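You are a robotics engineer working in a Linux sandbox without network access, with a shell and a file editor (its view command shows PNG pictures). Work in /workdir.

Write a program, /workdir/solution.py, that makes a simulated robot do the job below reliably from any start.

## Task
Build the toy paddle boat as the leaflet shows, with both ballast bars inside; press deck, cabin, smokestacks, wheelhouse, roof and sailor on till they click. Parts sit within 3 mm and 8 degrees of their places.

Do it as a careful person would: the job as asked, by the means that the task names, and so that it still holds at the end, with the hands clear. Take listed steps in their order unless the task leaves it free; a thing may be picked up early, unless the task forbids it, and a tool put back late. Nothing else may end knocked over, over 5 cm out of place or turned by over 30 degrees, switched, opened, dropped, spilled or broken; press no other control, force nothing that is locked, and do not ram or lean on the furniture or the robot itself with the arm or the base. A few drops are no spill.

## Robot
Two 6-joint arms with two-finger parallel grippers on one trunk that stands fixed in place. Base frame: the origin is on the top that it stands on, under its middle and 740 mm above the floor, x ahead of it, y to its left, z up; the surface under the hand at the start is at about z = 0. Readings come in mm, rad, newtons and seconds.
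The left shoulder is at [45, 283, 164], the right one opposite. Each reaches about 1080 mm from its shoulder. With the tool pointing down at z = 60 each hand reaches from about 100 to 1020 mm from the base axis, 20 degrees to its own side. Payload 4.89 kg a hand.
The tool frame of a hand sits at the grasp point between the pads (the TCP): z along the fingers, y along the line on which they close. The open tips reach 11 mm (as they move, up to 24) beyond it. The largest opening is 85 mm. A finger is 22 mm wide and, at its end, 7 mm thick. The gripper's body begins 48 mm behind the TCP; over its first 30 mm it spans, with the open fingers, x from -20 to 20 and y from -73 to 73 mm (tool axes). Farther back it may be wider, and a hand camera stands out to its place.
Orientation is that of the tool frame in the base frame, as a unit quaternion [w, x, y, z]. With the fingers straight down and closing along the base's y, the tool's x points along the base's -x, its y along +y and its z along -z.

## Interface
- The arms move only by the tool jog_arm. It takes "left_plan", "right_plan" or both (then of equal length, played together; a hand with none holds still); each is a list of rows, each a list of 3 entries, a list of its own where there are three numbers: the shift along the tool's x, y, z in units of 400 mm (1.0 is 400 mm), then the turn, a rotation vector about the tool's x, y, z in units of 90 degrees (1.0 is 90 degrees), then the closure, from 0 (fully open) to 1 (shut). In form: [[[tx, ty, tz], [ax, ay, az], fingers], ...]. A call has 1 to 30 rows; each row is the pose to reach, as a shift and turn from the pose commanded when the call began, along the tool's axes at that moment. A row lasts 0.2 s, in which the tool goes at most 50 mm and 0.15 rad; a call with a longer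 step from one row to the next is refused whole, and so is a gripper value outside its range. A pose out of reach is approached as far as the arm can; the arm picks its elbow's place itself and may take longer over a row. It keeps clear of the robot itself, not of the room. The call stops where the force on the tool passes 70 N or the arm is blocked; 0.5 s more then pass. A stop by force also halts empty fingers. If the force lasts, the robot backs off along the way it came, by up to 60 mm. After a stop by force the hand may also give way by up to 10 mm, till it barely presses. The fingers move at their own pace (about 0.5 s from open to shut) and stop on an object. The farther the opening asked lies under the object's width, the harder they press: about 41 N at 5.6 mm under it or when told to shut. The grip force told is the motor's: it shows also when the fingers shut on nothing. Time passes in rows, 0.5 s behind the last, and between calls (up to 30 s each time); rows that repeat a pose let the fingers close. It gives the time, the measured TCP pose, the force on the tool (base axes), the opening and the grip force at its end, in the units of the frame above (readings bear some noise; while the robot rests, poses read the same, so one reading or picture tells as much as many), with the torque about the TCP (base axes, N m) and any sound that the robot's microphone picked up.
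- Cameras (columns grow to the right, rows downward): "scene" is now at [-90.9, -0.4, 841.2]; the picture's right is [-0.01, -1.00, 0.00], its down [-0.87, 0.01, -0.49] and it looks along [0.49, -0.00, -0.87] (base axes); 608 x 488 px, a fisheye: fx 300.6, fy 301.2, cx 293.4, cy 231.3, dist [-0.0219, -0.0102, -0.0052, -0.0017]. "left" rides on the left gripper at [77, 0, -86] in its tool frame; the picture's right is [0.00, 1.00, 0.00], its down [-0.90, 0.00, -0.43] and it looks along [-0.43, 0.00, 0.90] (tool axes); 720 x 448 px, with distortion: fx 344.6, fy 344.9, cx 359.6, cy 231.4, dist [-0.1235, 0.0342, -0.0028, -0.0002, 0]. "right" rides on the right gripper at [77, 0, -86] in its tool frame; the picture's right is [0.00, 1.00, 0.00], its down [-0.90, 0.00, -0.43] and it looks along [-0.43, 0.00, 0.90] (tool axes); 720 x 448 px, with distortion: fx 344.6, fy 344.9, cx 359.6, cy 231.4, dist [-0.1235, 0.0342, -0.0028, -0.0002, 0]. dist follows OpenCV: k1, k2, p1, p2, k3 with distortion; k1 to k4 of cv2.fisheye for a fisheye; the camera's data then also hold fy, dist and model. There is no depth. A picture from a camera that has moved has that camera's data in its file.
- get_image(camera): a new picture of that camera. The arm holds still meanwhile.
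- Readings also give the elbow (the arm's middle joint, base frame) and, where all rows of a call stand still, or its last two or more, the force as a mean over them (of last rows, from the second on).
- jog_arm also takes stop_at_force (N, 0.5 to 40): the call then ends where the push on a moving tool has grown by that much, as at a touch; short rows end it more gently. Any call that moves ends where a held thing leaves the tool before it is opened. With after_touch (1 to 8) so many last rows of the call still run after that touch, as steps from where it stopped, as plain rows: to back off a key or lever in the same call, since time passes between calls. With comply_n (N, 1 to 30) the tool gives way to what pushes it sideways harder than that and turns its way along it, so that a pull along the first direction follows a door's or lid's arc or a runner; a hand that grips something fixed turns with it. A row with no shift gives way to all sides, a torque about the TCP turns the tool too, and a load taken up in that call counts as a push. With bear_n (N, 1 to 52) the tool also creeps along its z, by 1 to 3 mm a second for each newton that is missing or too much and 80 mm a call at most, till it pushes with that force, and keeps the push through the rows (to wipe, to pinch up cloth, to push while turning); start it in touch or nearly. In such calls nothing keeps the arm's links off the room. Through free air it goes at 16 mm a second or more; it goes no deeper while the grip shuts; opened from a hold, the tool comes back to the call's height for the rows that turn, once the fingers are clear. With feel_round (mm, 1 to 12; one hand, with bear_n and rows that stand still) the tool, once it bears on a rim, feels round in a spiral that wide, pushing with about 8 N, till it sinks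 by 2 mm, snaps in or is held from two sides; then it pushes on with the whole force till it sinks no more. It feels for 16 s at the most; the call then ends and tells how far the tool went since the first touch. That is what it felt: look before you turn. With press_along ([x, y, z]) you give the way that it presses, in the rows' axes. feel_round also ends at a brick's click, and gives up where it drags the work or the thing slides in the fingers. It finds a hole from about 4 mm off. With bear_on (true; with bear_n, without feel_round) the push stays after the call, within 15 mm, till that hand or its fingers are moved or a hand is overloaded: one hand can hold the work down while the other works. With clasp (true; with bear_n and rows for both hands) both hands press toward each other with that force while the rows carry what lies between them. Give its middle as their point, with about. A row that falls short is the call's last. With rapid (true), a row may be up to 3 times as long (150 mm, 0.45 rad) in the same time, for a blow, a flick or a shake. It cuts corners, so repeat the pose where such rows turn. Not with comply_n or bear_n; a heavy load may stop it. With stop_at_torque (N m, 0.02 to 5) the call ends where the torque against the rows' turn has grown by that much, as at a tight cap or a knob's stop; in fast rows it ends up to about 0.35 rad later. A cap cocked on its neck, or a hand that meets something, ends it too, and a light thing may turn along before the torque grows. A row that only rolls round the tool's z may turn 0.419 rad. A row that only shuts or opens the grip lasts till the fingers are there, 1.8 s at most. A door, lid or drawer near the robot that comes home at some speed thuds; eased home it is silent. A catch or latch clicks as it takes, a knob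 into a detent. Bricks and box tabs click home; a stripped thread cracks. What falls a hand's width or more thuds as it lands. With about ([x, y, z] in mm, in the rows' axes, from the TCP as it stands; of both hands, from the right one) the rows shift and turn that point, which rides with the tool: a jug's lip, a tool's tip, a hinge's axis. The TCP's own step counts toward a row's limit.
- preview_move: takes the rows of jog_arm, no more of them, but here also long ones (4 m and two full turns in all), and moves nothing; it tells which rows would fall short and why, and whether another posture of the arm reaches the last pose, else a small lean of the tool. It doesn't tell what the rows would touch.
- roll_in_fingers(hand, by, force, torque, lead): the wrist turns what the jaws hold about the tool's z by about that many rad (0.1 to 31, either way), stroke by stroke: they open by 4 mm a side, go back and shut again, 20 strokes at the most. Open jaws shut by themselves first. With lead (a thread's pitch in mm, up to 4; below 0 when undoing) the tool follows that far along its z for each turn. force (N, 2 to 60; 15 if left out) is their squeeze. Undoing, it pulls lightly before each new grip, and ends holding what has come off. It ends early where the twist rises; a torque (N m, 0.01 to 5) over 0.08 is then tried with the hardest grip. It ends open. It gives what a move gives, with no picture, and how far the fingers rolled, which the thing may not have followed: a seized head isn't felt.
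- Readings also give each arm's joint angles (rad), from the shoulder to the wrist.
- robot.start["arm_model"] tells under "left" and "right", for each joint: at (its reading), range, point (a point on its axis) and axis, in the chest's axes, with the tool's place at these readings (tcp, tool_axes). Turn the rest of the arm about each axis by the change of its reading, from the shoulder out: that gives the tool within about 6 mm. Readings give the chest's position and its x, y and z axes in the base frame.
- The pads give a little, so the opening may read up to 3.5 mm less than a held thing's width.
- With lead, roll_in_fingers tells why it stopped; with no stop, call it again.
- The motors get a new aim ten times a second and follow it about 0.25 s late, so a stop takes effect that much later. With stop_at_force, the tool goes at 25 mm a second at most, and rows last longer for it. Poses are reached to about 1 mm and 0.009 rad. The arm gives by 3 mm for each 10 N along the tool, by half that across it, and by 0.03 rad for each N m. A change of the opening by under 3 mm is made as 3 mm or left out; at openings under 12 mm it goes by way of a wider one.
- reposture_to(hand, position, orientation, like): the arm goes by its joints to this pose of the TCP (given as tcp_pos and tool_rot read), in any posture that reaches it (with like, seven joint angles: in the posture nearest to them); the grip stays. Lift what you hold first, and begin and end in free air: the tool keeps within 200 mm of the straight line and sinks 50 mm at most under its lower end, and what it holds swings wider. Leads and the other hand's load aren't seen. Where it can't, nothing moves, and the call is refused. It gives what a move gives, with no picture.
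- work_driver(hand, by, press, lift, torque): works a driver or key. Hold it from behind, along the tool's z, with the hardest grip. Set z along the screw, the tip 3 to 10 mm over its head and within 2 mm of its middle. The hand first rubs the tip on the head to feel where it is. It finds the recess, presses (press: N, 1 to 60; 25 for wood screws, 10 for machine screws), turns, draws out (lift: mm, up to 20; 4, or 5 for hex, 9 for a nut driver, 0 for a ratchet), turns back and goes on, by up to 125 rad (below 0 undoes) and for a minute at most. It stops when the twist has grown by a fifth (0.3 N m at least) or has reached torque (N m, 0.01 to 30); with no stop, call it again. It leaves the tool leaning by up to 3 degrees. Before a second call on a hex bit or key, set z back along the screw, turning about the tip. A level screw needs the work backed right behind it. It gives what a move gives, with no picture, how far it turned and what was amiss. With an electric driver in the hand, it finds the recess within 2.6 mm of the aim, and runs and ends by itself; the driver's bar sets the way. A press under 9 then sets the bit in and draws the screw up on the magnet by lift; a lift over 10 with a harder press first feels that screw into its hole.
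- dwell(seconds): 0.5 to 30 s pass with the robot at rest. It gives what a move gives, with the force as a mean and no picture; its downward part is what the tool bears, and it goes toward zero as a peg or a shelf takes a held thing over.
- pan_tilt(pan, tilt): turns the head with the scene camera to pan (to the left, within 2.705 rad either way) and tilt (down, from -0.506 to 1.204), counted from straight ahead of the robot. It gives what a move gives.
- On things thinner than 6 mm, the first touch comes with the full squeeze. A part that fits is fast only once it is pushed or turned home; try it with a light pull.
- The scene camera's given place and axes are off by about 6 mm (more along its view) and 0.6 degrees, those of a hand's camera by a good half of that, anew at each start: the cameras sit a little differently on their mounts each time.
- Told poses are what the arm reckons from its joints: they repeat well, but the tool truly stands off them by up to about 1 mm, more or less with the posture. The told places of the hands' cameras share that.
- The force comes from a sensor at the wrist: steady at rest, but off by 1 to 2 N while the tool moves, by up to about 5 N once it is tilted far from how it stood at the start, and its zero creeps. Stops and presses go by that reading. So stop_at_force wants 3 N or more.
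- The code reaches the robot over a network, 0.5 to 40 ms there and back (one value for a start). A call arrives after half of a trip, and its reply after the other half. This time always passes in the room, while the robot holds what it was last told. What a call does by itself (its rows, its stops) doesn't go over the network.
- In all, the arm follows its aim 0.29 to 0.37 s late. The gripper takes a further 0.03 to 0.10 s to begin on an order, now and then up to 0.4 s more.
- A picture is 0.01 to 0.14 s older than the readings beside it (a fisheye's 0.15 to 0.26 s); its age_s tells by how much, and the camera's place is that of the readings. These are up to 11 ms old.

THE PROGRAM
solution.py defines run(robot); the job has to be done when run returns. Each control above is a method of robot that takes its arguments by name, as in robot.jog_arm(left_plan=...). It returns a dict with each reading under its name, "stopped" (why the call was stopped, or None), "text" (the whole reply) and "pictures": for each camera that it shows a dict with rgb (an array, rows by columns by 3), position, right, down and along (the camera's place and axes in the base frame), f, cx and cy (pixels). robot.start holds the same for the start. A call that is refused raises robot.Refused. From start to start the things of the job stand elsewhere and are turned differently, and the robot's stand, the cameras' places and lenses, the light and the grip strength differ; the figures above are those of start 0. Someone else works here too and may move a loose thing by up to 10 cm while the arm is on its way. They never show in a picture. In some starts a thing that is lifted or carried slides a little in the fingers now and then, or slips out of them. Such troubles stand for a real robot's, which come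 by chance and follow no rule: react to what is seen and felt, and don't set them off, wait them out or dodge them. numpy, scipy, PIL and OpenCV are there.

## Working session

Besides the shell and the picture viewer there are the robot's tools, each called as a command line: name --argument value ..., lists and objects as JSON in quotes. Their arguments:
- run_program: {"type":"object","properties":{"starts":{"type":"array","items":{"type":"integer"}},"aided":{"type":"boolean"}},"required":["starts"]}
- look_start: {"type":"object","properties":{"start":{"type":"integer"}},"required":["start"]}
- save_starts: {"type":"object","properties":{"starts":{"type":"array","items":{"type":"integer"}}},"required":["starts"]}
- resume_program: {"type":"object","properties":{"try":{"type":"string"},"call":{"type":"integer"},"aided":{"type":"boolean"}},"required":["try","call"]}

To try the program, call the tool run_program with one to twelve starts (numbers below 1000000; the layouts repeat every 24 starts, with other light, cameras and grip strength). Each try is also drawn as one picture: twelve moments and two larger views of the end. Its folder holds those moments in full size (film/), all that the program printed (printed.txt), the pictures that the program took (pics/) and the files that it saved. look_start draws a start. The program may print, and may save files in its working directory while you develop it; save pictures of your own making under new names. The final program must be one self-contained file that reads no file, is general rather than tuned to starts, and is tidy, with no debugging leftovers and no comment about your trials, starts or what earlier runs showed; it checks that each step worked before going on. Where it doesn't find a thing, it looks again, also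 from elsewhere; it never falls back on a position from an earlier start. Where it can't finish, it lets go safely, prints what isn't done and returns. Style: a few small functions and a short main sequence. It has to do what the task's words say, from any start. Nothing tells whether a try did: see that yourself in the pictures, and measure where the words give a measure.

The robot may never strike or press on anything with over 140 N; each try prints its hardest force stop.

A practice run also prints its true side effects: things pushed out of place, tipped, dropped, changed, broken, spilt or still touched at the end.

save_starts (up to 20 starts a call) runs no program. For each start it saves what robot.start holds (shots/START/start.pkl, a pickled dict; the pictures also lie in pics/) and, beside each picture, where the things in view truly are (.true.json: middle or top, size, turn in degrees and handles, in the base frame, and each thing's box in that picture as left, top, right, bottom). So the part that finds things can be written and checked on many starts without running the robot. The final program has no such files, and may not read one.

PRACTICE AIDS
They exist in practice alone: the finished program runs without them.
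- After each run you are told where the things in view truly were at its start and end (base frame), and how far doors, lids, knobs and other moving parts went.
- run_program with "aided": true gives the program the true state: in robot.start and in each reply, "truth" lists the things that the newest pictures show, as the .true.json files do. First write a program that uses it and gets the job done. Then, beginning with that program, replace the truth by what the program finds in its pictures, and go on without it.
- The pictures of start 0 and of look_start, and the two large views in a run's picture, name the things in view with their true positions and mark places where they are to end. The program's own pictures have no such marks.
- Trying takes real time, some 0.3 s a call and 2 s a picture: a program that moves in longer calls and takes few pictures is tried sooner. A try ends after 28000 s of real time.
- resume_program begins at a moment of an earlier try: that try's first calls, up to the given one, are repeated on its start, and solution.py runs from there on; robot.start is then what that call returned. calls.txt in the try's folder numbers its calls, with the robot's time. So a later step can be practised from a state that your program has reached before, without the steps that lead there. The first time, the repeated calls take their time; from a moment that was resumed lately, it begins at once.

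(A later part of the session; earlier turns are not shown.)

run_program --starts '[146,2474,2762]'

```text
start 146: the program ran to its end; ended at 971 s after 466 calls; force stops 0; side effects: none; picture: runs/046_start146/film.png
truly, at the start (base frame, mm): steel ballast bar middle [235.0, -88.0, 16.0], turned 23.0 degrees; steel ballast bar middle [281.0, -121.0, 16.0], turned -27.0 degrees; paddle wheel middle [198.0, -170.0, 28.0], turned 45.0 degrees; toy life ring middle [378.0, -30.0, 14.0], turned -74.0 degrees; boat mast middle [438.0, 35.0, 42.0], turned 45.0 degrees; boat deck middle [132.0, -31.0, 22.0], turned 45.0 degrees; boat cabin middle [595.0, 339.0, 23.0], turned -16.0 degrees; boat smokestack middle [479.0, 211.0, 17.0], turned 113.0 degrees; boat smokestack middle [532.0, 273.0, 17.0], turned -2.0 degrees; boat wheelhouse middle [512.0, 175.0, 25.0], turned -154.0 degrees; wheelhouse roof middle [465.0, 354.0, 14.0], turned -134.0 degrees; toy sailor middle [519.0, 56.0, 17.0], turned 150.0 degrees; paddle boat leaflet middle [154.0, 242.0, 133.0], turned 48.0 degrees
truly, at the end (base frame, mm): paddle wheel middle [264.0, 37.0, 33.0], turned 46.0 degrees; boat mast middle [392.0, 166.0, 78.0], turned 46.0 degrees; boat deck middle [350.0, 125.0, 49.0], turned 45.0 degrees; boat cabin middle [331.0, 105.0, 63.0], turned 45.0 degrees; boat smokestack middle [324.0, 82.0, 93.0], turned -80.0 degrees; boat smokestack middle [308.0, 98.0, 93.0], turned 109.0 degrees; boat wheelhouse middle [345.0, 119.0, 89.0], turned -135.0 degrees; wheelhouse roof middle [345.0, 119.0, 103.0], turned 136.0 degrees; toy sailor middle [295.0, 69.0, 64.0], turned -145.0 degrees

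start 2474: the program ran to its end; ended at 1009 s after 468 calls; force stops 0; side effects: none; picture: runs/046_start2474/film.png
truly, at the start (base frame, mm): steel ballast bar middle [235.0, -88.0, 16.0], turned 23.0 degrees; steel ballast bar middle [281.0, -121.0, 16.0], turned -27.0 degrees; paddle wheel middle [198.0, -170.0, 28.0], turned 45.0 degrees; toy life ring middle [378.0, -30.0, 14.0], turned -74.0 degrees; boat mast middle [438.0, 35.0, 42.0], turned 45.0 degrees; boat deck middle [132.0, -31.0, 22.0], turned 45.0 degrees; boat cabin middle [595.0, 339.0, 23.0], turned -16.0 degrees; boat smokestack middle [479.0, 211.0, 17.0], turned 113.0 degrees; boat smokestack middle [532.0, 273.0, 17.0], turned -2.0 degrees; boat wheelhouse middle [512.0, 175.0, 25.0], turned -154.0 degrees; wheelhouse roof middle [465.0, 354.0, 14.0], turned -134.0 degrees; toy sailor middle [519.0, 56.0, 17.0], turned 150.0 degrees
truly, at the end (base frame, mm): paddle wheel middle [266.0, 39.0, 33.0], turned 45.0 degrees; boat mast middle [393.0, 167.0, 78.0], turned 46.0 degrees; boat deck middle [352.0, 126.0, 49.0], turned 45.0 degrees; boat cabin middle [333.0, 107.0, 63.0], turned 45.0 degrees; boat smokestack middle [325.0, 83.0, 93.0], turned -79.0 degrees; boat smokestack middle [309.0, 99.0, 93.0], turned 102.0 degrees; boat wheelhouse middle [346.0, 120.0, 89.0], turned 135.0 degrees; wheelhouse roof middle [346.0, 120.0, 103.0], turned 135.0 degrees; toy sailor middle [297.0, 71.0, 64.0], turned -147.0 degrees

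start 2762: the program ran to its end; ended at 976 s after 462 calls; force stops 0; side effects: none; picture: runs/046_start2762/film.png
truly, at the start (base frame, mm): steel ballast bar middle [235.0, -88.0, 16.0], turned 23.0 degrees; steel ballast bar middle [281.0, -121.0, 16.0], turned -27.0 degrees; paddle wheel middle [198.0, -170.0, 28.0], turned 45.0 degrees; toy life ring middle [378.0, -30.0, 14.0], turned -74.0 degrees; boat deck middle [132.0, -31.0, 22.0], turned 45.0 degrees; boat cabin middle [595.0, 339.0, 23.0], turned -16.0 degrees; boat smokestack middle [479.0, 211.0, 17.0], turned 113.0 degrees; boat smokestack middle [532.0, 273.0, 17.0], turned -2.0 degrees; boat wheelhouse middle [512.0, 175.0, 25.0], turned -154.0 degrees; wheelhouse roof middle [465.0, 354.0, 14.0], turned -134.0 degrees; toy sailor middle [519.0, 56.0, 17.0], turned 150.0 degrees
truly, at the end (base frame, mm): paddle wheel middle [265.0, 37.0, 33.0], turned 45.0 degrees; boat mast middle [393.0, 167.0, 78.0], turned 48.0 degrees; boat deck middle [351.0, 125.0, 49.0], turned 45.0 degrees; boat cabin middle [332.0, 106.0, 63.0], turned 45.0 degrees; boat smokestack middle [325.0, 83.0, 93.0], turned -19.0 degrees; boat smokestack middle [308.0, 99.0, 93.0], turned 102.0 degrees; boat wheelhouse middle [345.0, 120.0, 89.0], turned -134.0 degrees; wheelhouse roof middle [345.0, 120.0, 103.0], turned 136.0 degrees; toy sailor middle [296.0, 70.0, 64.0], turned -145.0 degrees
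```

View /workdir/runs/046_start146/film.png

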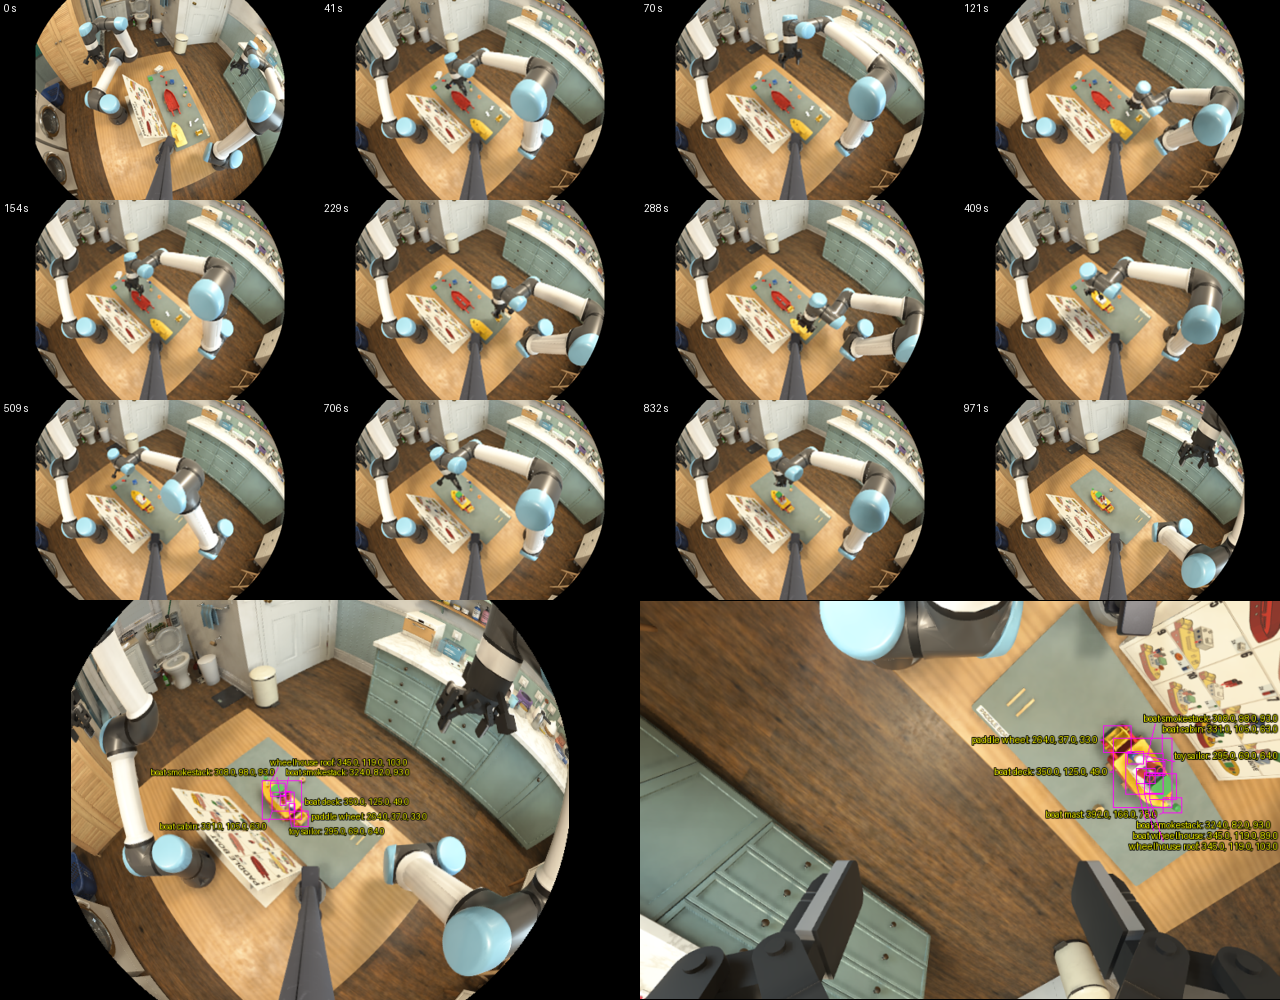

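```bash
cd /workdir && for s in 146 2474 2762; do echo "== $s"; cat runs/046_start$s/printed.txt | tail -n 12; done; sed -n 1,420p solution.py
```

```text
== 146
== 2474
== 2762
"""Build the toy paddle boat.

Every part has a small solid model. The hand cameras are calibrated on the hull, and the parts are found by fitting
the models' edges to their pictures. One part after the other is then picked up, put in its place, looked at and
pressed till it clicks. After a setback the part is looked for again and the step is repeated.
"""
import copy
import itertools
from functools import cache, cached_property

import cv2
import numpy as np
from numpy.linalg import inv
from scipy.optimize import least_squares
from scipy.spatial import cKDTree
from scipy.spatial.transform import Rotation

# ---------------------------------------------------------------- geometry
# Lengths are in mm; poses are 4 x 4 matrices.

X, Y, Z = np.eye(3)


def pose(position=(0, 0, 0), rotation=np.eye(3)):
    matrix = np.eye(4)
    matrix[:3, :3], matrix[:3, 3] = rotation, position
    return matrix


def shift(x=0.0, y=0.0, z=0.0):
    return pose((x, y, z))


def turn(axis, degrees):
    return pose(rotation=cv2.Rodrigues(np.radians(degrees) * np.asarray(axis, float))[0])


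def twist(step):
    """The pose for a shift (mm) and a rotation vector (rad)."""
    return pose(step[:3], cv2.Rodrigues(np.array(step[3:], float))[0])


def untwist(matrix):
    return np.r_[matrix[:3, 3], Rotation.from_matrix(matrix[:3, :3]).as_rotvec()]


def apply(matrix, points):
    return np.asarray(points, float) @ matrix[:3, :3].T + matrix[:3, 3]


def norm(vectors):
    return np.linalg.norm(vectors, axis=-1)


def unit(vectors):
    return vectors / (norm(vectors)[..., None] + 1e-12)


def angle(a, b):
    return np.degrees(np.arccos(np.clip(unit(a) @ unit(b), -1, 1)))


def heading(matrix):
    return np.degrees(np.arctan2(matrix[1, 0], matrix[0, 0]))


def first(option):
    return option[0]


def cheapest(bounds, rate):
    """The least of the (cost, option) pairs rate(k), whose costs are at least bounds[k]."""
    best = np.inf, None
    for k in np.argsort(bounds):
        if bounds[k] >= best[0]:
            break
        best = min(best, rate(k), key=first)
    return best


def circle(radius, x=0.0, y=0.0, corners=24):
    a = np.arange(corners) * 2 * np.pi / corners
    return np.c_[x + radius * np.cos(a), y + radius * np.sin(a)]


def rectangle(half_x, half_y, x=0.0, y=0.0, radius=0.0):
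    arc = np.radians([0, 22.5, 45, 67.5, 90] if radius else [0])
    return np.vstack([np.c_[x + sx * (half_x - radius) + radius * np.cos(arc + k * np.pi / 2),
                            y + sy * (half_y - radius) + radius * np.sin(arc + k * np.pi / 2)]
                      for k, (sx, sy) in enumerate([(1, 1), (-1, 1), (-1, -1), (1, -1)])])


def loft(colour, *levels, at=np.eye(4)):
    """A solid skinned over (outline, height[, colour from here on]) levels."""
    rings, colours = [], []
    for outline, height, *paint in levels:
        colour = paint[0] if paint else colour
        rings.append(apply(at, np.c_[outline, np.full(len(outline), height)]))
        colours.append(colour)
    return np.array(rings), colours


def prism(colour, outline, bottom, top, at=np.eye(4)):
    return loft(colour, (outline, bottom), (outline, top), at=at)


def lathe(colour, *profile, x=0.0, y=0.0, at=np.eye(4)):
    return loft(colour, *[(circle(r, x, y), *rest) for r, *rest in profile], at=at)


class Shape:
    """Triangles, edges and surface points of a set of lofts. Of a `shiny` one, pictures only show the top reliably."""

    def __init__(self, *lofts, shiny=False):
        self.shiny = shiny
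        triangles, paints, edges, sides, colours = [], [], [], [], []
        for rings, paint in lofts:
            ahead = np.roll(rings, -1, 1)
            up = unit(np.cross(rings[0], ahead[0]).sum(0))
            walls = unit(np.cross(ahead[1:] - rings[:-1], rings[1:] - ahead[:-1]))
            faces = np.concatenate([walls[:1] * 0 - up, walls, walls[:1] * 0 + up])
            tint = [COLOURS.index(c) for c in paint[:1] + paint]
            count = rings.shape[1]
            for k in range(len(rings)):
                edges.append(np.stack([rings[k], ahead[k]], 1))
                sides.append(np.stack([faces[k], faces[k + 1]], 1))
                colours += [tint[k:k + 2]] * count
            for k in range(len(walls)):
                edges.append(np.stack([rings[k], rings[k + 1]], 1))
                sides.append(np.stack([walls[k], np.roll(walls[k], 1, 0)], 1))
                colours += [[tint[k + 1]] * 2] * count
                triangles += [np.stack([rings[k], ahead[k], ahead[k + 1]], 1),
                              np.stack([rings[k], ahead[k + 1], rings[k + 1]], 1)]
                paints += [tint[k + 1]] * 2 * count
            for cap, colour in ((rings[0][::-1], tint[0]), (rings[-1], tint[-1])):
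                triangles.append(np.stack([cap[2:] * 0 + cap[0], cap[1:-1], cap[2:]], 1))
                paints += [colour] * (count - 2)
        self.triangles, self.paints = np.vstack(triangles), np.array(paints)
        self.edges, self.sides, self.colours = np.vstack(edges), np.vstack(sides), np.array(colours)
        self.corners = np.vstack([rings.reshape(-1, 3) for rings, _ in lofts])
        self.centre = (self.corners.min(0) + self.corners.max(0)) / 2
        self.middle = (lofts[0][0].min((0, 1)) + lofts[0][0].max((0, 1))) / 2
        self.radius = norm(self.corners - self.centre).max()
        self.painted = self.colours[:, 0] != self.colours[:, 1]
        self.creased = (self.sides[:, 0] * self.sides[:, 1]).sum(1) < 0.8
        self.edge_of, self.edge_points = self.sample_edges(spacing=1.2 + self.radius / 40)

    @cached_property
    def skin(self):
        return self.surface(spacing=1 + self.radius / 20)

    @cached_property
    def beacon(self):
        """The most telling colour and the middle of where it is."""
        points, _, colours = self.skin
        colour = (np.bincount(colours, minlength=len(COLOURS)) * np.where(np.arange(len(COLOURS)) < 5, 10, 1)).argmax()
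        return colour, points[colours == colour].mean(0)

    @cached_property
    def cloud(self):
        """Points that stand for the shape as an obstacle, without the plate of the board."""
        points, _, colours = self.surface(spacing=3.5)
        rims = self.edge_points[(self.creased & (self.colours[:, 0] != COLOURS.index("board")))[self.edge_of]]
        return np.vstack([points[colours != COLOURS.index("board")], rims])

    def sample_edges(self, spacing):
        lengths = norm(self.edges[:, 1] - self.edges[:, 0])
        counts = np.maximum(1, np.round(lengths / spacing)).astype(int)
        along = np.concatenate([(np.arange(n) + 0.5) / n for n in counts])[:, None]
        edge_of = np.repeat(np.arange(len(counts)), counts)
        return edge_of, self.edges[edge_of, 0] * (1 - along) + self.edges[edge_of, 1] * along

    def surface(self, spacing):
        """Points about `spacing` apart on the surface, with their normals and colours."""
        a, b, c = self.triangles.transpose(1, 0, 2)
        normals = np.cross(b - a, c - a)
        share = np.cumsum(norm(normals)) / 2 / spacing ** 2
        steps = np.arange(int(share[-1])) + 0.5
        which = np.searchsorted(share, steps)
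        u, v = np.sqrt(steps * 0.7548777 % 1)[:, None], (steps * 0.5698403 % 1)[:, None]
        points = a[which] * (1 - u) + b[which] * u * (1 - v) + c[which] * u * v
        return points, unit(normals[which]), self.paints[which]


COLOURS = ["red", "yellow", "orange", "green", "blue", "white", "black", "steel", "mirror", "wood", "board"]


# ---------------------------------------------------------------- the toy, its board and the leaflet
# The boat's x runs to the bow. A part's z runs up from its foot, or along the bar and the wheel's axle.

BOARD_TOP = 9.0
LYING = turn(X, 90)


def boat_outline(inset=0.0):
    half = np.array([(91.8, 3), (85, 10.2), (67, 24.4), (42, 35.4), (12, 39.9), (-84, 39.9), (-89.8, 34)])
    outline = np.vstack([half, half[::-1] * [1, -1]])
    ahead = unit(np.roll(outline, -1, 0) - outline) @ [[0, 1], [-1, 0]]
    behind = np.roll(ahead, 1, 0)
    return outline + inset * (ahead + behind) / (1 + (ahead * behind).sum(1))[:, None]


def pocket(x):
    outer, inner = rectangle(23.4, 10.4, x), rectangle(21.2, 8.2, x)
    return loft("red", (outer, 4), (outer, 6.8), (inner, 6.8), (inner, 4.1))


def fork(y):
    profiles = ([(-134.4, 12.6), (-125.4, 12.6), (-125.4, 28.7), (-128.2, 31.7), (-134.4, 31.7)],
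                [(-125.4, 12.6), (-118, 12.6), (-118, 21), (-125.4, 21)],
                [(-118, 12.6), (-89.8, 12.6), (-89.8, 31.7), (-115.2, 31.7), (-118, 28.7)])
    return [prism("red", profile, y - 2.9, y + 2.9, at=LYING) for profile in profiles]


def cap(colour, outer, height, socket, depth):
    """A rounded block with a square-cornered socket in its underside."""
    outer, socket = rectangle(*outer[:2], radius=outer[2]), rectangle(*socket, radius=0.1)
    return loft(colour, (socket, depth), (socket, 0), (outer, 0), (outer, height))


def stud(colour, radius, foot, top, x, y=0.0):
    return lathe(colour, (radius, foot), (radius, top - 1), (radius - 1, top), x=x, y=y)


HULL = Shape(loft("red", (boat_outline(), 0), (boat_outline(), 31.6), (boat_outline(2.7), 31.6), (boat_outline(2.7), 4)),
             pocket(-50), pocket(10), *fork(25.5), *fork(-25.5))
BEVELLED = np.array([(7, 6.5), (6.5, 7), (-6.5, 7), (-7, 6.5), (-7, -6.5), (-6.5, -7), (6.5, -7), (7, -6.5)])
BAR_LEVELS = (BEVELLED * 0.93, -20), (BEVELLED, -19.5), (BEVELLED, 19.5), (BEVELLED * 0.93, 20)
BAR, TILTED_BAR = Shape(loft("steel", *BAR_LEVELS), shiny=True), Shape(loft("mirror", *BAR_LEVELS))
WHEEL = Shape(lathe("yellow", (3, -31), (3, -20), (18.8, -20), (18.8, -17), (3, -17),
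                    (3, 17), (18.8, 17), (18.8, 20), (3, 20), (3, 31)))
DECK = Shape(prism("yellow", boat_outline(3.3), 0, 5.1), prism("yellow", boat_outline(), 5.1, 8.7),
             prism("yellow", rectangle(27.7, 14.6, -26), 8.7, 21.1),
             stud("yellow", 3.85, 8.7, 15.7, -77), stud("yellow", 4.8, 8.7, 21.6, 30),
             lathe("yellow", (7.8, 8.7), (7.8, 24.9), (5.8, 24.9), (4.3, 23.4), (4.3, 9), x=60))
CABIN = Shape(cap("white", (37, 23, 3), 27.7, (28.2, 15.1), 13), prism("white", rectangle(8.6, 8.6, 19), 27.7, 35),
              stud("white", 4.3, 27.7, 35.7, -22, 11.5), stud("white", 4.3, 27.7, 35.7, -22, -11.5))
STACK = Shape(lathe("red", (5, 8), (5.8, 0), (7.9, 0), (7.9, 31, "black"), (7.9, 39.4), (7.5, 39.8, "red"), (5.7, 39.8, "black")))
WHEELHOUSE = Shape(cap("blue", (16.9, 16.9, 3), 24.7, (9, 9), 8), prism("blue", rectangle(6.6, 6.6), 24.7, 30.4))
ROOF = Shape(cap("green", (20, 20, 5), 9.4, (6.9, 6.9), 6))
RING = Shape(lathe("orange", (7.3, 0), (12.6, 0), (14.1, 1.6), (14.7, 4.5), (14.1, 7.4), (12.6, 9),
                   (7.3, 9), (5.8, 7.5), (5.8, 1.5), (7.3, 0.01)))
SAILOR = Shape(lathe("blue", (8.3, 0), (8.3, 18.9), (4.3, 22, "wood"), (6.5, 24.2), (6.5, 31.9, "white"),
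                     (7.7, 32), (7.7, 36), (6.2, 37)))
MAST = Shape(lathe("white", (4, 0), (4, 50.9, "green"), (7.4, 51), (7.4, 63), (4.5, 66)))

BOARD_SIZE = np.array([335.0, 140.0])
BOARD = Shape(prism("board", rectangle(*BOARD_SIZE, radius=10), -BOARD_TOP, 0),
              *[prism("wood", rectangle(10, 4, x, y), 0, 5) for x in (-25, 41) for y in (-5, 85)],
              *[prism("wood", rectangle(3, 23, x, -60), 0, 4) for x in (-254, -286)],
              prism("white", rectangle(49.5, 6.8, -272.5, -127.2), 0, 0.3),
              lathe("wood", (11, 0), (11, 16), (5, 16), (5, 1), x=45, y=-85))
HULL_ON_BOARD = shift(43.3, 40)
LEAFLET = Shape(prism("white", rectangle(210, 152, y=152), -1, 1, at=shift(y=-96) @ turn(X, 59.65)),
                prism("white", rectangle(210, 96.5), 0, 3))


def floor(board, points, overhang=0):
    """The height of the board or the table under points."""
    return BOARD_TOP * (abs(apply(inv(board.pose), points)[..., :2]) < BOARD_SIZE + overhang).all(-1)


class Thing:
    def __init__(self, name, shape, pose=None):
        self.name, self.shape, self.pose, self.fallen = name, shape, pose, False

    def centre(self):
        return apply(self.pose, self.shape.centre)


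class Part(Thing):
    """A loose part.

    seats:   its possible places in the hull's frame
    order:   how many turns about its z leave it looking the same; `reversible` if it may be turned end over end
    pinches: (frame on the line between the finger tips, closing along the frame's y; width) for each way to hold it
    entry:   how far above its seat it first meets the boat when it is off the mark
    button:  where to press it, if it clicks
    drop:    how far above its seat it is let go, if the boat would tip under the hand there
    """

    def __init__(self, name, shape, seats, order, pinches, entry, button=None, drop=0, reversible=False, lying=False):
        super().__init__(name, shape)
        self.seats, self.order, self.pinches, self.entry, self.button, self.drop = seats, order, pinches, entry, button, drop
        flips = [np.eye(4)] + [pose(shape.centre) @ turn(Y, 180) @ pose(-shape.centre)] * reversible
        self.likenesses = np.array([flip @ turn(Z, 360 * k / order) for flip in flips for k in range(order)])
        self.reversible, self.seat, self.presses, self.clicked = reversible, None, 0, False
        self.rests = []
        for rest in [LYING] * lying + [turn(axis, degrees) for axis in (X, Y) for degrees in (0, 90, -90, 180)]:
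            if all((self.likenesses[:, :3, :3] @ known[2, :3] @ rest[2, :3]).max() < 0.9 for known in self.rests):
                self.rests.append(pose(-apply(rest, shape.beacon[1]) * (1, 1, 0) - apply(rest, shape.corners).min(0) * Z) @ rest)


ROUND = 24


def kit():
    """The parts in the leaflet's order."""
    pockets = [shift(x, 0, 11) @ turn(Y, 90) for x in (-50, 10)]
    bar_pinches = [(shift(), 14), (shift(z=8), 14), (LYING, 40), (LYING @ shift(x=5), 40)]
    wheel_pinches = [(LYING @ shift(z=7), 40), (LYING @ shift(z=12), 40), (shift(z=18.5), 37.6), (shift(z=30), 6)]
    deck_pinches = [(shift(-12, 0, 13), 29.2), (shift(-30, 0, 13), 29.2), (shift(-26, 0, 13) @ turn(Z, 90), 55.4)]
    stack_pinches = [(shift(z=22), 15.8), (shift(z=28), 15.8), (shift(z=19.9) @ LYING, 39.8)]
    sailor_pinches = [(shift(z=10), 16.6), (shift(z=15), 16.6), (shift(z=18.5) @ LYING, 37)]
    mast_pinches = [(shift(z=54), 14.8), (shift(z=38), 8), (shift(z=12), 8)]
    funnels = [shift(-48, y, 64) for y in (11.5, -11.5)]
    return [
        *[Part("ballast bar", BAR, pockets, 4, bar_pinches, 3, reversible=True, lying=True) for _ in pockets],
        Part("paddle wheel", WHEEL, [shift(-121.7, 0, 24) @ LYING], ROUND, wheel_pinches, 8, drop=5, reversible=True, lying=True),
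        Part("deck", DECK, [shift(z=27)], 1, deck_pinches, 5, button=(-12, 0, 21.1)),
        Part("cabin", CABIN, [shift(-26, 0, 36)], 1, [(shift(z=13), 46), (shift(z=13) @ turn(Z, 90), 74)], 12, button=(-4, 0, 27.7)),
        *[Part("smokestack", STACK, funnels, ROUND, stack_pinches, 8, button=(0, 0, 39.8), lying=True) for _ in funnels],
        Part("wheelhouse", WHEELHOUSE, [shift(-7, 0, 64)], 4, [(shift(z=12), 33.8)], 7, button=(0, 0, 30.4)),
        Part("roof", ROOF, [shift(-7, 0, 89)], 4, [(shift(z=4), 40)], 6, button=(0, 0, 9.4)),
        Part("life ring", RING, [shift(30, 0, 36)], ROUND, [(shift(z=3.8), 29.4)], 12, reversible=True),
        Part("sailor", SAILOR, [shift(-77, 0, 36)], ROUND, sailor_pinches, 7, button=(0, 0, 37), lying=True),
        Part("mast", MAST, [shift(60, 0, 36)], ROUND, mast_pinches, 16)]


# ---------------------------------------------------------------- the arms

UPPER_ARM, FOREARM, WRIST, HAND, SIDESTEP = 425.0, 392.0, 100.0, 242.0, 134.0
FULL_OPENING = 85.0
DOWN = pose(rotation=np.diag([-1.0, 1.0, -1.0]))


def tip_depth(opening):
    """How far the finger tips reach beyond the TCP."""
    return np.sqrt(57.0 ** 2 - (opening / 2 - 5) ** 2) - 32.4


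def gripper_boxes(opening, closed_to=None):
    """Boxes (low corner, high corner) round the hand, swept between two openings."""
    inner = opening if closed_to is None else closed_to
    near, far, tip, back = inner / 2, opening / 2, tip_depth(inner), tip_depth(opening)
    finger = np.array([[(-11, near, back - 38), (11, far + 7, tip)],
                       [(-8, near, back - 42), (8, far + 13, tip - 6)],
                       [(-15, near, back - 62), (15, far + 34, tip - 41)],
                       [(-20, near / 2 + 6, -70), (20, far + 14, tip - 56)],
                       [(-15, 40, -98), (15, 66 + opening / 9, tip - 58 - (85 - opening) / 4)]])
    mirrored = finger.copy()
    mirrored[:, :, 1] = -finger[:, ::-1, 1]
    body = [[(-20, -42, -100), (20, 42, -47)], [(-39, -39, -200), (39, 39, -97)],
            [(-57, -23, -124), (-29, 23, -79)], [(38, -23, -128), (103, 23, -79)]]
    return np.concatenate([finger, mirrored, body])


def box_distance(points, boxes):
    points = np.ascontiguousarray(points.T[:, None], np.float32)
    low, high = np.float32(boxes.transpose(1, 2, 0)[..., None])
    return np.sqrt((np.maximum(np.maximum(low - points, points - high), 0) ** 2).sum(0).min(0))


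def beads(start, end, count):
    return [start + (end - start) * f for f in np.linspace(0, 1, count)]


def sphere_gap(centres, radii, others, other_radii):
    a, b = np.float32(centres), np.float32(others).swapaxes(-1, -2)
    apart = np.sqrt(abs((a * a).sum(-1, keepdims=True) - 2 * a @ b + (b * b).sum(-2, keepdims=True)))
    return ((apart - np.float32(other_radii)).min(-1) - radii).min(-1)


class Kinematics:
    """One six-joint arm in its elbow-up posture. All methods take rows of joint angles or poses."""

    RADII = np.repeat([63.0, 61, 54, 57, 41, 42, 42, 40, 30, 26, 22], [3, 4, 11, 4, 11, 5, 4, 5, 2, 4, 2])
    ROOT, MIDDLE, TOOL = slice(0, 18), slice(18, 33), slice(38, None)

    def __init__(self, side, base, limits):
        self.side, self.base, self.limits = side, np.array(base, float), np.array(limits)

    def frames(self, q):
        q = np.atleast_2d(q).T[:, :, None]
        forward = np.cos(q[0]) * X - self.side * np.sin(q[0]) * Y
        inward = -self.side * np.cross(Z, forward)
        elbow = self.base + UPPER_ARM * (np.sin(q[1]) * forward + np.cos(q[1]) * Z)
        wrist = elbow + FOREARM * (np.sin(q[1] + q[2]) * forward + np.cos(q[1] + q[2]) * Z)
        link = np.cos(q[1] + q[2] - q[3]) * forward - np.sin(q[1] + q[2] - q[3]) * Z
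        z = np.cos(q[4]) * inward + self.side * np.sin(q[4]) * np.cross(link, inward)
        x = -np.cos(q[5]) * link + self.side * np.sin(q[5]) * np.cross(z, link)
        tool = np.tile(np.eye(4), (len(z), 1, 1))
        tool[:, :3] = np.stack([x, np.cross(z, x), z, wrist + SIDESTEP * inward + WRIST * link + HAND * z], 2)
        return inward, elbow, wrist, link, tool

    def tool(self, q):
        return self.frames(q)[-1]

    def joints(self, tools, roll=None):
        """Joint angles for tool poses, or for their places and z axes with the wrist at `roll`; NaN if out of reach."""
        tools = np.reshape(tools, (-1, 4, 4))
        x, z = tools[:, :3, 0], tools[:, :3, 2]
        centre = tools[:, :3, 3] - HAND * z - self.base
        with np.errstate(invalid="ignore"):
            bearing = np.arctan2(centre[:, 1], centre[:, 0]) + self.side * np.arcsin(SIDESTEP / norm(centre[:, :2]))
            forward = np.cos(bearing)[:, None] * X + np.sin(bearing)[:, None] * Y
            across = np.cross(Z, forward)
            link = unit(np.cross(z, across))
            out, up = ((centre - WRIST * link) * forward).sum(1), (centre - WRIST * link)[:, 2]
            elbow = np.arccos((out ** 2 + up ** 2 - UPPER_ARM ** 2 - FOREARM ** 2) / (2 * UPPER_ARM * FOREARM))
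            lean = np.arctan2(out, up) - np.arctan2(FOREARM * np.sin(elbow), UPPER_ARM + FOREARM * np.cos(elbow))
            pitch = lean + elbow + np.arctan2(link[:, 2], (link * forward).sum(1))
            swing = np.arccos(np.clip(-self.side * (z * across).sum(1), -1, 1))
            if roll is None:
                roll = np.arctan2(self.side * (x * np.cross(z, link)).sum(1), -(x * link).sum(1))
            q = np.c_[-self.side * bearing, lean, elbow, pitch, swing, roll + 0 * swing]
            q[~(self.room(q) > 0)] = np.nan
        return q

    def room(self, q):
        """Distance (rad) to the nearest joint limit or straightened joint."""
        spare = np.minimum(q - self.limits[:, 0], self.limits[:, 1] - q).min(-1) - 0.03
        return np.minimum(spare, np.minimum(q[..., 2] - 0.2, 1.2 - abs(q[..., 4] - np.pi / 2)))

    def spheres(self, q):
        """Centres of the spheres (see RADII) that cover the arm down to the knuckles."""
        inward, elbow, wrist, link, tool = self.frames(q)
        base, (x, y, z, tcp) = self.base + 0 * elbow, tool[:, :3].transpose(2, 0, 1)
        centre = tcp - HAND * z
        chain = (beads(base - 100 * Z, base + 20 * Z, 3) + beads(base + 38 * inward, base + 158 * inward, 4)
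```

```bash
cd /workdir && sed -n 420,860p solution.py
```

```text
        chain = (beads(base - 100 * Z, base + 20 * Z, 3) + beads(base + 38 * inward, base + 158 * inward, 4)
                 + beads(base + 138 * inward, elbow + 138 * inward, 11) + beads(elbow + 20 * inward, elbow + 150 * inward, 4)
                 + beads(elbow + 7 * inward, wrist + 7 * inward, 11) + beads(wrist - 13 * inward, wrist + 127 * inward, 5)
                 + beads(centre - 120 * link, centre, 4) + beads(centre - 22 * z, tcp - 100 * z, 5)
                 + [tcp - 100 * z + 82 * x, tcp - 100 * z - 40 * x]
                 + [tcp - d * z + s * y for d in (75, 45) for s in (-50, 50)] + beads(tcp - 60 * z, tcp - 25 * z, 2))
        return np.stack(chain, 1)

    def self_gap(self, spheres):
        return np.minimum(*(sphere_gap(spheres[:, a], self.RADII[a], spheres[:, b], self.RADII[b])
                            for a, b in ((self.ROOT, slice(33, None)), (self.MIDDLE, self.TOOL))))


def leaflet_gap(leaflet, points):
    """Distance to the leaning sheet, the props behind it and its base plate."""
    x, y, z = np.moveaxis(apply(inv(leaflet), points), -1, 0)
    ahead, up = -0.863 * (y + 96) + 0.505 * z, 0.505 * (y + 96) + 0.863 * z
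    sheet = [abs(x) - 210, abs(ahead) - 2, up - 306]
    props = [abs(x) - 150, ahead, 0.97 * (y - 97) + 0.24 * z]
    plate = [abs(x) - 210, abs(y) - 97, z - 3]
    return np.min([norm(np.maximum(np.stack(faces, -1), 0)) for faces in (sheet, props, plate)], 0)


POLE = np.array([15 * Z, 65 * Z, *beads(108 * Z + 55 * X, 108 * Z - 90 * X, 6), *beads(130 * Z, 850 * Z - 110 * X, 19)])
POLE_RADII = np.repeat([58.0, 45, 40, 80], [1, 1, 24, 1])
STAND = Shape(lathe("black", (52, 0), (52, 105)), prism("black", rectangle(105, 42, x=-20), 90, 125),
              loft("black", (circle(25, corners=8), 125), (circle(25, x=-60, corners=8), 520)),
              *[lathe("black", (80, 0), (65, 100), (65, 230), x=45, y=y) for y in (283, -283)])


# ---------------------------------------------------------------- pictures

BOARD_COLOUR = np.array([112.0, 126.0, 123.0])
HUES = {"red": (0, 13), "yellow": (53, 11), "orange": (26, 10), "green": (128, 28), "blue": (222, 20), "wood": (28, 14)}


def ramp(values, low, high):
    return np.clip((values - low) / (high - low), 0, 1)


def camera_pose(picture):
    left, _, right = np.linalg.svd(np.array([picture["right"], picture["down"], picture["along"]]).T)
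    return pose(picture["position"], left @ right)


class View:
    """A picture; `nominal` is the camera's pose as the robot reckons it and `mount` its true offset from that."""

    def __init__(self, picture, nominal, mount=np.eye(4), hand=np.empty((0, 3, 3))):
        self.nominal, self.pose, self.hand = nominal, nominal @ mount, hand
        self.focal, self.middle = np.array([picture["f"], picture["fy"]]), np.array([picture["cx"], picture["cy"]])
        self.lens, self.fisheye = picture["dist"], picture["model"] == "fisheye"
        self.image = cv2.GaussianBlur(np.float32(picture["rgb"]), (0, 0), 0.6)
        self.tint(BOARD_COLOUR)

    def project(self, points):
        local = apply(inv(self.pose), points)
        flat = local[..., :2] / np.maximum(local[..., 2:], 1)
        square = (flat ** 2).sum(-1, keepdims=True) + 1e-12
        if self.fisheye:
            theta = np.arctan(np.sqrt(square))
            flat = flat / np.sqrt(square) * theta * np.polyval([*self.lens[::-1], 1], theta ** 2)
        else:
            k1, k2, p1, p2, k3 = self.lens
            radial = np.polyval([k3, k2, k1, 1], np.minimum(square, 2.5))
            flat = flat * (radial + 2 * (flat @ [p2, p1])[..., None]) + square * [p2, p1]
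        return flat * self.focal + self.middle

    def inside(self, pixels):
        return ((pixels > 4) & (pixels < np.array(self.image.shape[1::-1]) - 5)).all(-1)

    def unobstructed(self, pixels):
        """In the picture and clear of the open fingers."""
        across, down = np.moveaxis((pixels - self.middle) / self.focal, -1, 0)
        return self.inside(pixels) & (self.fisheye | (down < 0.1) | ((abs(across) < 0.26) & (down < 0.49)))

    def balance(self, board):
        """Take the board's colour for the measure of light and colour cast."""
        pixels = self.project(apply(board.pose, grid(*BOARD_SIZE, 10)))
        seen = sample(self.image, pixels[self.unobstructed(pixels)])
        seen = seen[np.ptp(seen, axis=1) < 0.3 * seen.max(1)]
        if len(seen) > 10:
            self.tint(np.median(seen, 0))

    def tint(self, board_colour):
        """Rate how much each pixel looks like each of COLOURS."""
        gain = BOARD_COLOUR / board_colour
        balanced = np.where(self.image[..., :1] > 245, gain.mean(), gain) * self.image
        hue, saturation, value = cv2.split(cv2.cvtColor(np.float32(balanced), cv2.COLOR_RGB2HSV))
        rates = {name: ramp(abs((hue - centre + 180) % 360 - 180), width + 6, width)
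                 * ramp(saturation, 0.15, 0.35) * ramp(value, 15, 35) for name, (centre, width) in HUES.items()}
        rates["orange"] *= ramp(saturation, 0.36, 0.6) / 2 + ramp(value, 70, 130) / 2
        overexposed = (self.image[..., :2] > 245).all(2) * ramp(self.image[..., 2], 235, 205)
        rates["yellow"] = np.maximum(rates["yellow"], overexposed)
        rates["board"] = ramp(balanced @ [-0.5, 1, -0.5] / (balanced.sum(2) + 1), 0.006, 0.018)
        grey = ramp(saturation, 0.33, 0.18)
        rates["white"] = grey * np.maximum(ramp(value, 145, 185), (1 - rates["board"]) * ramp(value, 80, 120))
        rates["black"] = ramp(value, 90, 60)
        rates["steel"] = grey * np.maximum(1 - rates["board"], 0.3 + 0.7 * ramp(value, 145, 170))
        rates["mirror"] = 0.6 + 0.4 * rates["steel"]
        self.rates = np.stack([rates[name] for name in COLOURS]).astype(np.float16)

    def rate(self, colours, pixels):
        whole = np.clip(np.rint(pixels), 0, np.array(self.image.shape[1::-1]) - 1).astype(int)
        return self.rates[colours, whole[..., 1], whole[..., 0]].astype(np.float32)


def grid(half_x, half_y, spacing):
    x, y = np.meshgrid(np.arange(-half_x, half_x + 0.1, spacing), np.arange(-half_y, half_y + 0.1, spacing))
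    return np.stack([x, y, 0 * x], -1)


def sample(image, pixels):
    flat = np.resize(np.float32(pixels), (np.size(pixels) // 2048 + 1, 1024, 2))
    values = cv2.remap(image, flat, None, cv2.INTER_CUBIC, borderMode=cv2.BORDER_REPLICATE)
    return values.reshape(-1, 3)[:np.size(pixels) // 2].reshape(*np.shape(pixels)[:-1], 3)


def contrast(difference):
    """The size of a colour difference, in which a mere change of brightness counts half."""
    return norm(difference - 0.5 * difference.mean(-1, keepdims=True))


# ---------------------------------------------------------------- fitting shapes to pictures

def hidden(eye, points, triangles):
    a, b, c = np.float32(triangles - eye).transpose(1, 0, 2)
    normals = np.cross(b - a, c - a)
    depth = (normals * a).sum(1)
    a, b, c, normals, depth = (values[depth < 0] for values in (a, b, c, normals, depth))
    rays = np.float32(points - eye - 0.8 * unit(points - eye))
    within = (rays @ np.cross(a, b).T < 0) & (rays @ np.cross(b, c).T < 0) & (rays @ np.cross(c, a).T < 0)
    return (within & (rays @ normals.T < depth)).any(1)


def in_sight(view, thing, points, scenery):
    """Which of a thing's points neither the hand, the thing itself nor the scenery hides."""
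    eye = view.pose[:3, 3]
    triangles = [view.hand, apply(thing.pose, thing.shape.triangles)]
    for other in scenery:
        if other is not thing and other.pose is not None:
            cones = sum(np.degrees(np.arcsin(min(1, t.shape.radius / norm(t.centre() - eye)))) for t in (thing, other))
            if angle(thing.centre() - eye, other.centre() - eye) < cones:
                triangles.append(apply(other.pose, other.shape.triangles))
    return view.inside(view.project(points)) & ~hidden(eye, points, np.vstack(triangles))


def skyward(poses):
    """Upward in the frames of the poses, scaled so that its product with the normal of a box's upper faces is over 1."""
    return poses[..., 2, :3] / (0.85 * abs(poses[..., 2, :3]).max(-1, keepdims=True))


def trace(view, thing, scenery, reach):
    """Match a thing's visible edges to the picture's, up to `reach` pixels away.

    Gives the edge points, how far each lies from its match (px), how that changes with the point's place,
    how strong the match is and whether the point is on the outline.
    """
    shape = thing.shape
    facing = ((apply(inv(thing.pose), view.pose[:3, 3]) - shape.edges[:, :1]) * shape.sides).sum(2) > 0
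    outline = (facing[:, 0] != facing[:, 1]) | (facing.all(1) & shape.painted)
    visible = outline | (facing.all(1) & shape.creased)
    if shape.shiny:
        outline = visible = (facing & (shape.sides @ skyward(thing.pose) > 1)).any(1)
    index = np.flatnonzero(visible[shape.edge_of])
    index = index[in_sight(view, thing, apply(thing.pose, shape.edge_points[index]), scenery)]
    points, ends = apply(thing.pose, shape.edge_points[index]), apply(thing.pose, shape.edges[shape.edge_of[index]])
    pixels = view.project(points)
    gradient = (view.project(points[:, None] + 0.01 * np.eye(3)) - pixels[:, None]) / 0.01
    along = unit(np.einsum("ni,nij->nj", ends[:, 1] - ends[:, 0], gradient))
    across = along @ [[0, 1], [-1, 0]]
    steps = np.arange(-reach - 1, reach + 1.01, 0.25)
    profile = sum(sample(view.image, (pixels + k * along)[:, None] + steps[:, None] * across[:, None]) for k in (-1, 0, 1)) / 3
    slope = contrast(profile[:, 4:] - profile[:, :-4])
    before, peak, after, steps = slope[:, :-2], slope[:, 1:-1], slope[:, 2:], steps[3:-3]
    height = peak * ((peak >= after) & (peak > before))
    best = np.arange(len(index)), np.argmax(height * np.exp(-0.5 * (steps / reach) ** 2), 1)
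    misses = steps[best[1]] + np.clip((before - after)[best] / (8 * (before - 2 * peak + after)[best] - 1e-6), -0.125, 0.125)
    return points, misses, np.einsum("nij,nj->ni", gradient, across), ramp(height[best], 3, 18), outline[shape.edge_of[index]]


def fit(things, views, scenery, spread, reaches=(5, 4, 3, 2, 1.5, 1.5), frame=None):
    """Move things as one till their edges match the views; `spread` (mm, rad) is what to expect in `frame`."""
    frame = pose(things[0].centre()) if frame is None else frame
    relative = [inv(frame) @ thing.pose for thing in things]
    stiffness, correction = 1 / np.square(spread), np.zeros(6)
    for reach in reaches:
        normal, pull, moved = np.diag(stiffness), -stiffness * correction, frame @ twist(correction)
        for view in views:
            points, misses, gradients, strength, outline = map(np.concatenate, zip(*(
                trace(view, thing, scenery, reach) for thing in things)))
            weights = strength * np.where(outline, 1, 0.5) / (1 + (misses / (0.3 * reach)) ** 2)
            weights *= min(1, 60 / (weights.sum() + 1)) / 0.35 ** 2
            rows = np.c_[gradients @ frame[:3, :3], np.cross(points - moved[:3, 3], gradients) @ frame[:3, :3]]
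            normal += rows.T @ (rows * weights[:, None])
            pull += rows.T @ (weights * misses)
        correction += np.linalg.solve(normal, pull)
        for thing, offset in zip(things, relative):
            thing.pose = frame @ twist(correction) @ offset


def edges_found(thing, view, scenery):
    """How many of a thing's edge points a view bears out, and how many it should show."""
    _, misses, _, strength, outline = trace(view, thing, scenery, 2)
    weights = np.where(outline, 1, 0.5)
    return weights @ (strength * ramp(abs(misses), 1.6, 0.6)), weights.sum()


def evidence(thing, views, scenery):
    """The shares of a thing's visible edges and surface that the views bear out, and how much of it they show."""
    edges, paint, shown = [np.zeros(2)], [np.zeros(2)], 0
    points, normals, colours = thing.shape.skin
    points, normals, upper = apply(thing.pose, points), normals @ thing.pose[:3, :3].T, normals @ skyward(thing.pose) > 1
    for view in views:
        edges.append(edges_found(thing, view, scenery))
        front = ((unit(view.pose[:3, 3] - points) * normals).sum(1) > 0.25) & (upper | (not thing.shape.shiny))
        seen = np.flatnonzero(front)[in_sight(view, thing, points[front], scenery)]
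        paint.append([view.rate(colours[seen], view.project(points[seen])).sum(), len(seen)])
        shown = max(shown, len(seen) / max(1, front.sum()))
    return *(good / max(count, 10) for good, count in (np.sum(edges, 0), np.sum(paint, 0))), shown


def likeness(shape, poses, views, blur, creases=False):
    """A quick rating of many poses by the contrast across the outline and perhaps the creases, `blur` mm to each side."""
    points, sides = shape.edge_points, shape.sides[shape.edge_of]
    total, count = np.zeros(len(poses)), np.zeros(len(poses))
    for view in views:
        eyes = np.einsum("pji,pj->pi", poses[:, :3, :3], view.pose[:3, 3] - poses[:, :3, 3])
        facing = np.tensordot(eyes, sides, (1, 2)) > (sides * points[:, None]).sum(2)
        if shape.shiny:
            facing &= np.tensordot(skyward(poses), sides, (1, 2)) > 1
        outline = facing[..., 0] != facing[..., 1]
        which, index = np.nonzero(outline | (facing[..., 0] & shape.creased[shape.edge_of] & creases))
        edges = shape.edges[shape.edge_of[index]]
        outward = unit(np.cross(edges[:, 1] - edges[:, 0], points[index] - eyes[which]))
        behind = sides[index, facing[which, index, 0].astype(int)] if shape.shiny else sides[index].sum(1)
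        outward *= blur * np.sign((outward * behind).sum(1))[:, None]
        inner, outer = (view.project(np.einsum("nij,nj->ni", poses[which, :3, :3], points[index] + way) + poses[which, :3, 3])
                        for way in (-outward, outward))
        colours = shape.colours[shape.edge_of[index], facing[which, index, 1].astype(int)]
        step = ramp(contrast(sample(view.image, inner) - sample(view.image, outer)), 4, 25 if creases else 40)
        rating = view.rate(colours, inner) * (0.2 + step) - 0.2 * view.rate(colours, outer)
        seen, weights = view.unobstructed(outer), np.where(outline[which, index], 1, 0.5)
        total += np.bincount(which, weights * rating * seen, len(poses))
        count += np.bincount(which, weights * (0.1 + 0.9 * seen), len(poses))
    return total / np.maximum(count, 1)


# ---------------------------------------------------------------- moving an arm


class Setback(Exception):
    """A step did not work out."""


def between(start, end, fractions):
    step = untwist(inv(start) @ end)
    return np.array([start @ twist(step * fraction) for fraction in fractions])


class Arm(Kinematics):
    def __init__(self, cell, name, side):
        start = cell.robot.start
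        model = start["arm_model"][name]
        super().__init__(side, np.add(model["point"][0], start["chest position"]), np.delete(model["range"], 2, 0))
        self.cell, self.name, self.opening = cell, name, FULL_OPENING
        self.lens = inv(self.pose()) @ camera_pose(start["pictures"][name])
        self.mount, self.calibrated = np.eye(4), False
        self.load = self.grip = self.width = self.berth = None
        self.steerable = abs(self.joints(self.pose())[0] - self.angles()).max() < 0.5

    def read(self, key):
        return np.array(self.cell.reading[f"{self.name}_{key}"])

    def pose(self):
        return pose(self.read("tcp_pos"), Rotation.from_quat(np.roll(self.read("tool_rot"), -1)).as_matrix())

    def angles(self):
        return np.delete(self.read("joint angles"), 2)

    def boxes(self):
        """Boxes round the hand and what it holds; empty fingers may still be on their way to the opening asked."""
        if not self.load:
            return gripper_boxes(*sorted([self.opening, self.read("grip_width")], reverse=True))
        corners = apply(self.grip, self.load.shape.corners)
        return np.concatenate([gripper_boxes(self.read("grip_width")), [[corners.min(0), corners.max(0)]]])

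    def play(self, tools, **options):
        """Run through the tool poses; tells why the robot stopped, if it did."""
        for done in range(0, len(tools), 30):
            steps = [untwist(inv(self.pose()) @ tool) for tool in tools[done:done + 30]]
            rows = [[list(step[:3] / 400), list(step[3:] * 2 / np.pi), 1 - self.opening / FULL_OPENING] for step in steps]
            self.cell.order("jog_arm", **{f"{self.name}_plan": rows}, **options)
            self.follow_load()
            if self.cell.reading["stopped"]:
                break
        return self.cell.reading["stopped"]

    def follow_load(self):
        part = self.load
        if part:
            part.pose = self.pose() @ self.grip
            if self.read("grip_width") < self.width - 4.5:
                self.load, part.fallen = None, True
                raise Setback(f"the {part.name} slipped out of the fingers")

    def reach(self, tools):
        stopped = self.play(tools)
        if stopped or norm(self.pose()[:3, 3] - tools[-1][:3, 3]) > 6:
            raise Setback(f"the {self.name} arm fell short: {stopped or 'out of reach'}")

    def line(self, goal, stride):
        step = untwist(inv(self.pose()) @ goal)
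        count = int(max(norm(step[:3]) / stride, norm(step[3:]) / 0.1)) + 1
        return between(self.pose(), goal, np.arange(1, count + 1) / count)

    def move(self, goal, stride=20):
        self.reach(self.line(goal, stride))

    def feel(self, goal, stride=2, force=4):
        """Move gently toward the goal; tells whether a touch ended the move."""
        return bool(self.play(self.line(goal, stride), stop_at_force=force))

    def feel_round(self):
        """Feel for the seat in a spiral; tells whether the load sank into it."""
        return "sank" in (self.play([self.pose()] * 2, bear_n=9, feel_round=3, press_along=list(-self.pose()[2, :3])) or "")

    def set_fingers(self, opening):
        self.opening = float(np.clip(opening, 0, FULL_OPENING))
        self.play([self.pose()])

    def headroom(self, tool):
        """How far the hand and its load must rise from a pose to be above everything near them."""
        points = Space(self.cell, self, without=[self.load]).points
        top = points[norm(points[:, :2] - tool[:2, 3]) < 130, 2].max(initial=45)
        return max(0, top + 11 - apply(tool, box_corners(self.boxes()))[:, 2].min())

    def rise(self):
        """Go straight up till clear. After a press, part of the first move only takes the push off."""
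        for _ in range(3):
            if (height := self.headroom(self.pose())) > 1.5:
                self.play(self.line(shift(z=height) @ self.pose(), 10))

    def release(self, spread):
        self.load = None
        self.set_fingers(self.width + spread)
        self.rise()

    def fold(self):
        """Take the arm away from whatever stands on the table: raise the forearm, then lean back.

        An arm that stands in another posture than that of `Kinematics` is only raised, and stays idle.
        """
        swivel, lean, *_, roll = self.angles()
        if self.steerable:
            for lean, forearm in ((lean, max(0.9, lean + 0.5)), (-0.55, 0.75)):
                goal = np.array([swivel, lean, forearm - lean, forearm, np.pi / 2, roll])
                self.reach(self.tool(np.linspace(self.angles(), goal, int(abs(goal - self.angles()).max() / 0.05) + 2)[1:]))
        else:
            self.play(self.line(shift(z=250) @ self.pose(), 20))
        self.berth = self.angles()

    def park(self):
        self.travel(self.tool(self.berth)[0])

    def leg(self, start, end):
        """Joint angles along a straight line between two postures."""
        a, b = self.tool([start, end])
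        count = int(max(norm(a[:3, 3] - b[:3, 3]) / 30, abs(end - start).max() / 0.08)) + 1
        while True:
            share = np.linspace(0, 1, count + 1)
            tools = a + (b - a) * share[:, None, None]
            tools[:, :3, 2] = unit(tools[:, :3, 2])
            q = self.joints(tools, roll=start[5] + (end[5] - start[5]) * share)
            if count > 150 or not abs(np.diff(q, axis=0)).sum(1).max() > 0.2 and largest_turn(self.tool(q)) < 0.13:
                return q
            count += count // 3 + 1

    def routes(self, goal):
        """Ways to the goal, the lowest and most direct first, each as the postures at its corners."""
        start = self.pose()

        def raised(tool, level):
            return self.joints(shift(z=max(0, level - tool[2, 3])) @ tool)[0]

        origin, last = self.angles(), self.joints(goal)[0]
        for level in (0, 70, 85, 100, 120, 145, 180, 230, 300, 380):
            yield [origin, raised(start, level), raised(goal, level), last]
        for _ in range(150):
            level = self.cell.random.uniform(80, 450)
            middle = (start[:3, 3] + goal[:3, 3]) / 2 + self.cell.random.normal(0, 130, 3)
            via = self.joints(pose([*middle[:2], level]) @ DOWN, roll=(origin[5] + last[5]) / 2)[0]
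            yield [origin, raised(start, min(level, 150)), via, raised(goal, min(level, 150)), last]

    def travel(self, goal):
        """Go to a pose by a way that is clear of everything known."""
        space = Space(self.cell, self, without=[self.load])
        least = min(0, np.nanmin(space.arm_gap(np.array([self.angles(), self.joints(goal)[0]]))) - 2)
        for corners in self.routes(goal):
            if np.isnan(corners).any():
                continue
            legs = [self.leg(a, b) for a, b in zip(corners, corners[1:])]
            if all(len(q) < 150 and (space.arm_gap(q) > least).all() for q in legs) and \
                    all(space.passable(self.tool(q), self.boxes()) for q in legs[1:-1]):
                for q in legs:
                    if abs(q[-1] - q[0]).max() > 0.006:
                        self.reach(self.tool(q[1:]))
                return self.move(goal) if norm(self.pose()[:3, 3] - goal[:3, 3]) > 2 else None
        raise Setback(f"the {self.name} arm has no clear way")

    def picture(self):
        self.cell.order("dwell", seconds=0.5)
        self.follow_load()
        hand = [prism("black", rectangle(*(high - low)[:2] / 2, *(high + low)[:2] / 2), low[2], high[2], at=self.pose())
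                for low, high in gripper_boxes(self.read("grip_width")) + [[-0.5], [0.5]]]
        picture = self.cell.robot.get_image(camera=self.name)["pictures"][self.name]
        view = View(picture, self.pose() @ self.lens, self.mount, Shape(*hand).triangles)
        view.balance(self.cell.board)
        return view


def largest_turn(tools):
    cosines = (np.einsum("nij,nij->n", tools[1:, :3, :3], tools[:-1, :3, :3]) - 1) / 2
    return np.arccos(np.clip(cosines, -1, 1)).max()


class Space:
    """Clearances of one arm and its hand from all that is known to stand around."""

    def __init__(self, cell, arm, without=(), above=-np.inf):
        self.cell, self.arm = cell, arm
        things = [thing for thing in cell.scenery() if thing not in (cell.leaflet, cell.stand, *without)]
        self.points = np.vstack([apply(thing.pose, thing.shape.cloud) for thing in things])
        self.tree, self.points = cKDTree(self.points[::5]), self.points[self.points[:, 2] > above]
        other = next(other for other in cell.arms if other is not arm)
        resting = other.spheres(other.berth)[0]
        self.fixed, self.fixed_radii = np.vstack([POLE, resting]), np.r_[POLE_RADII, other.RADII + 15]

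    def arm_gap(self, q):
        """Room to spare round the arm in each posture; NaN where there is no posture."""
        gaps, known = np.full(len(q), np.nan), ~np.isnan(q).any(1)
```

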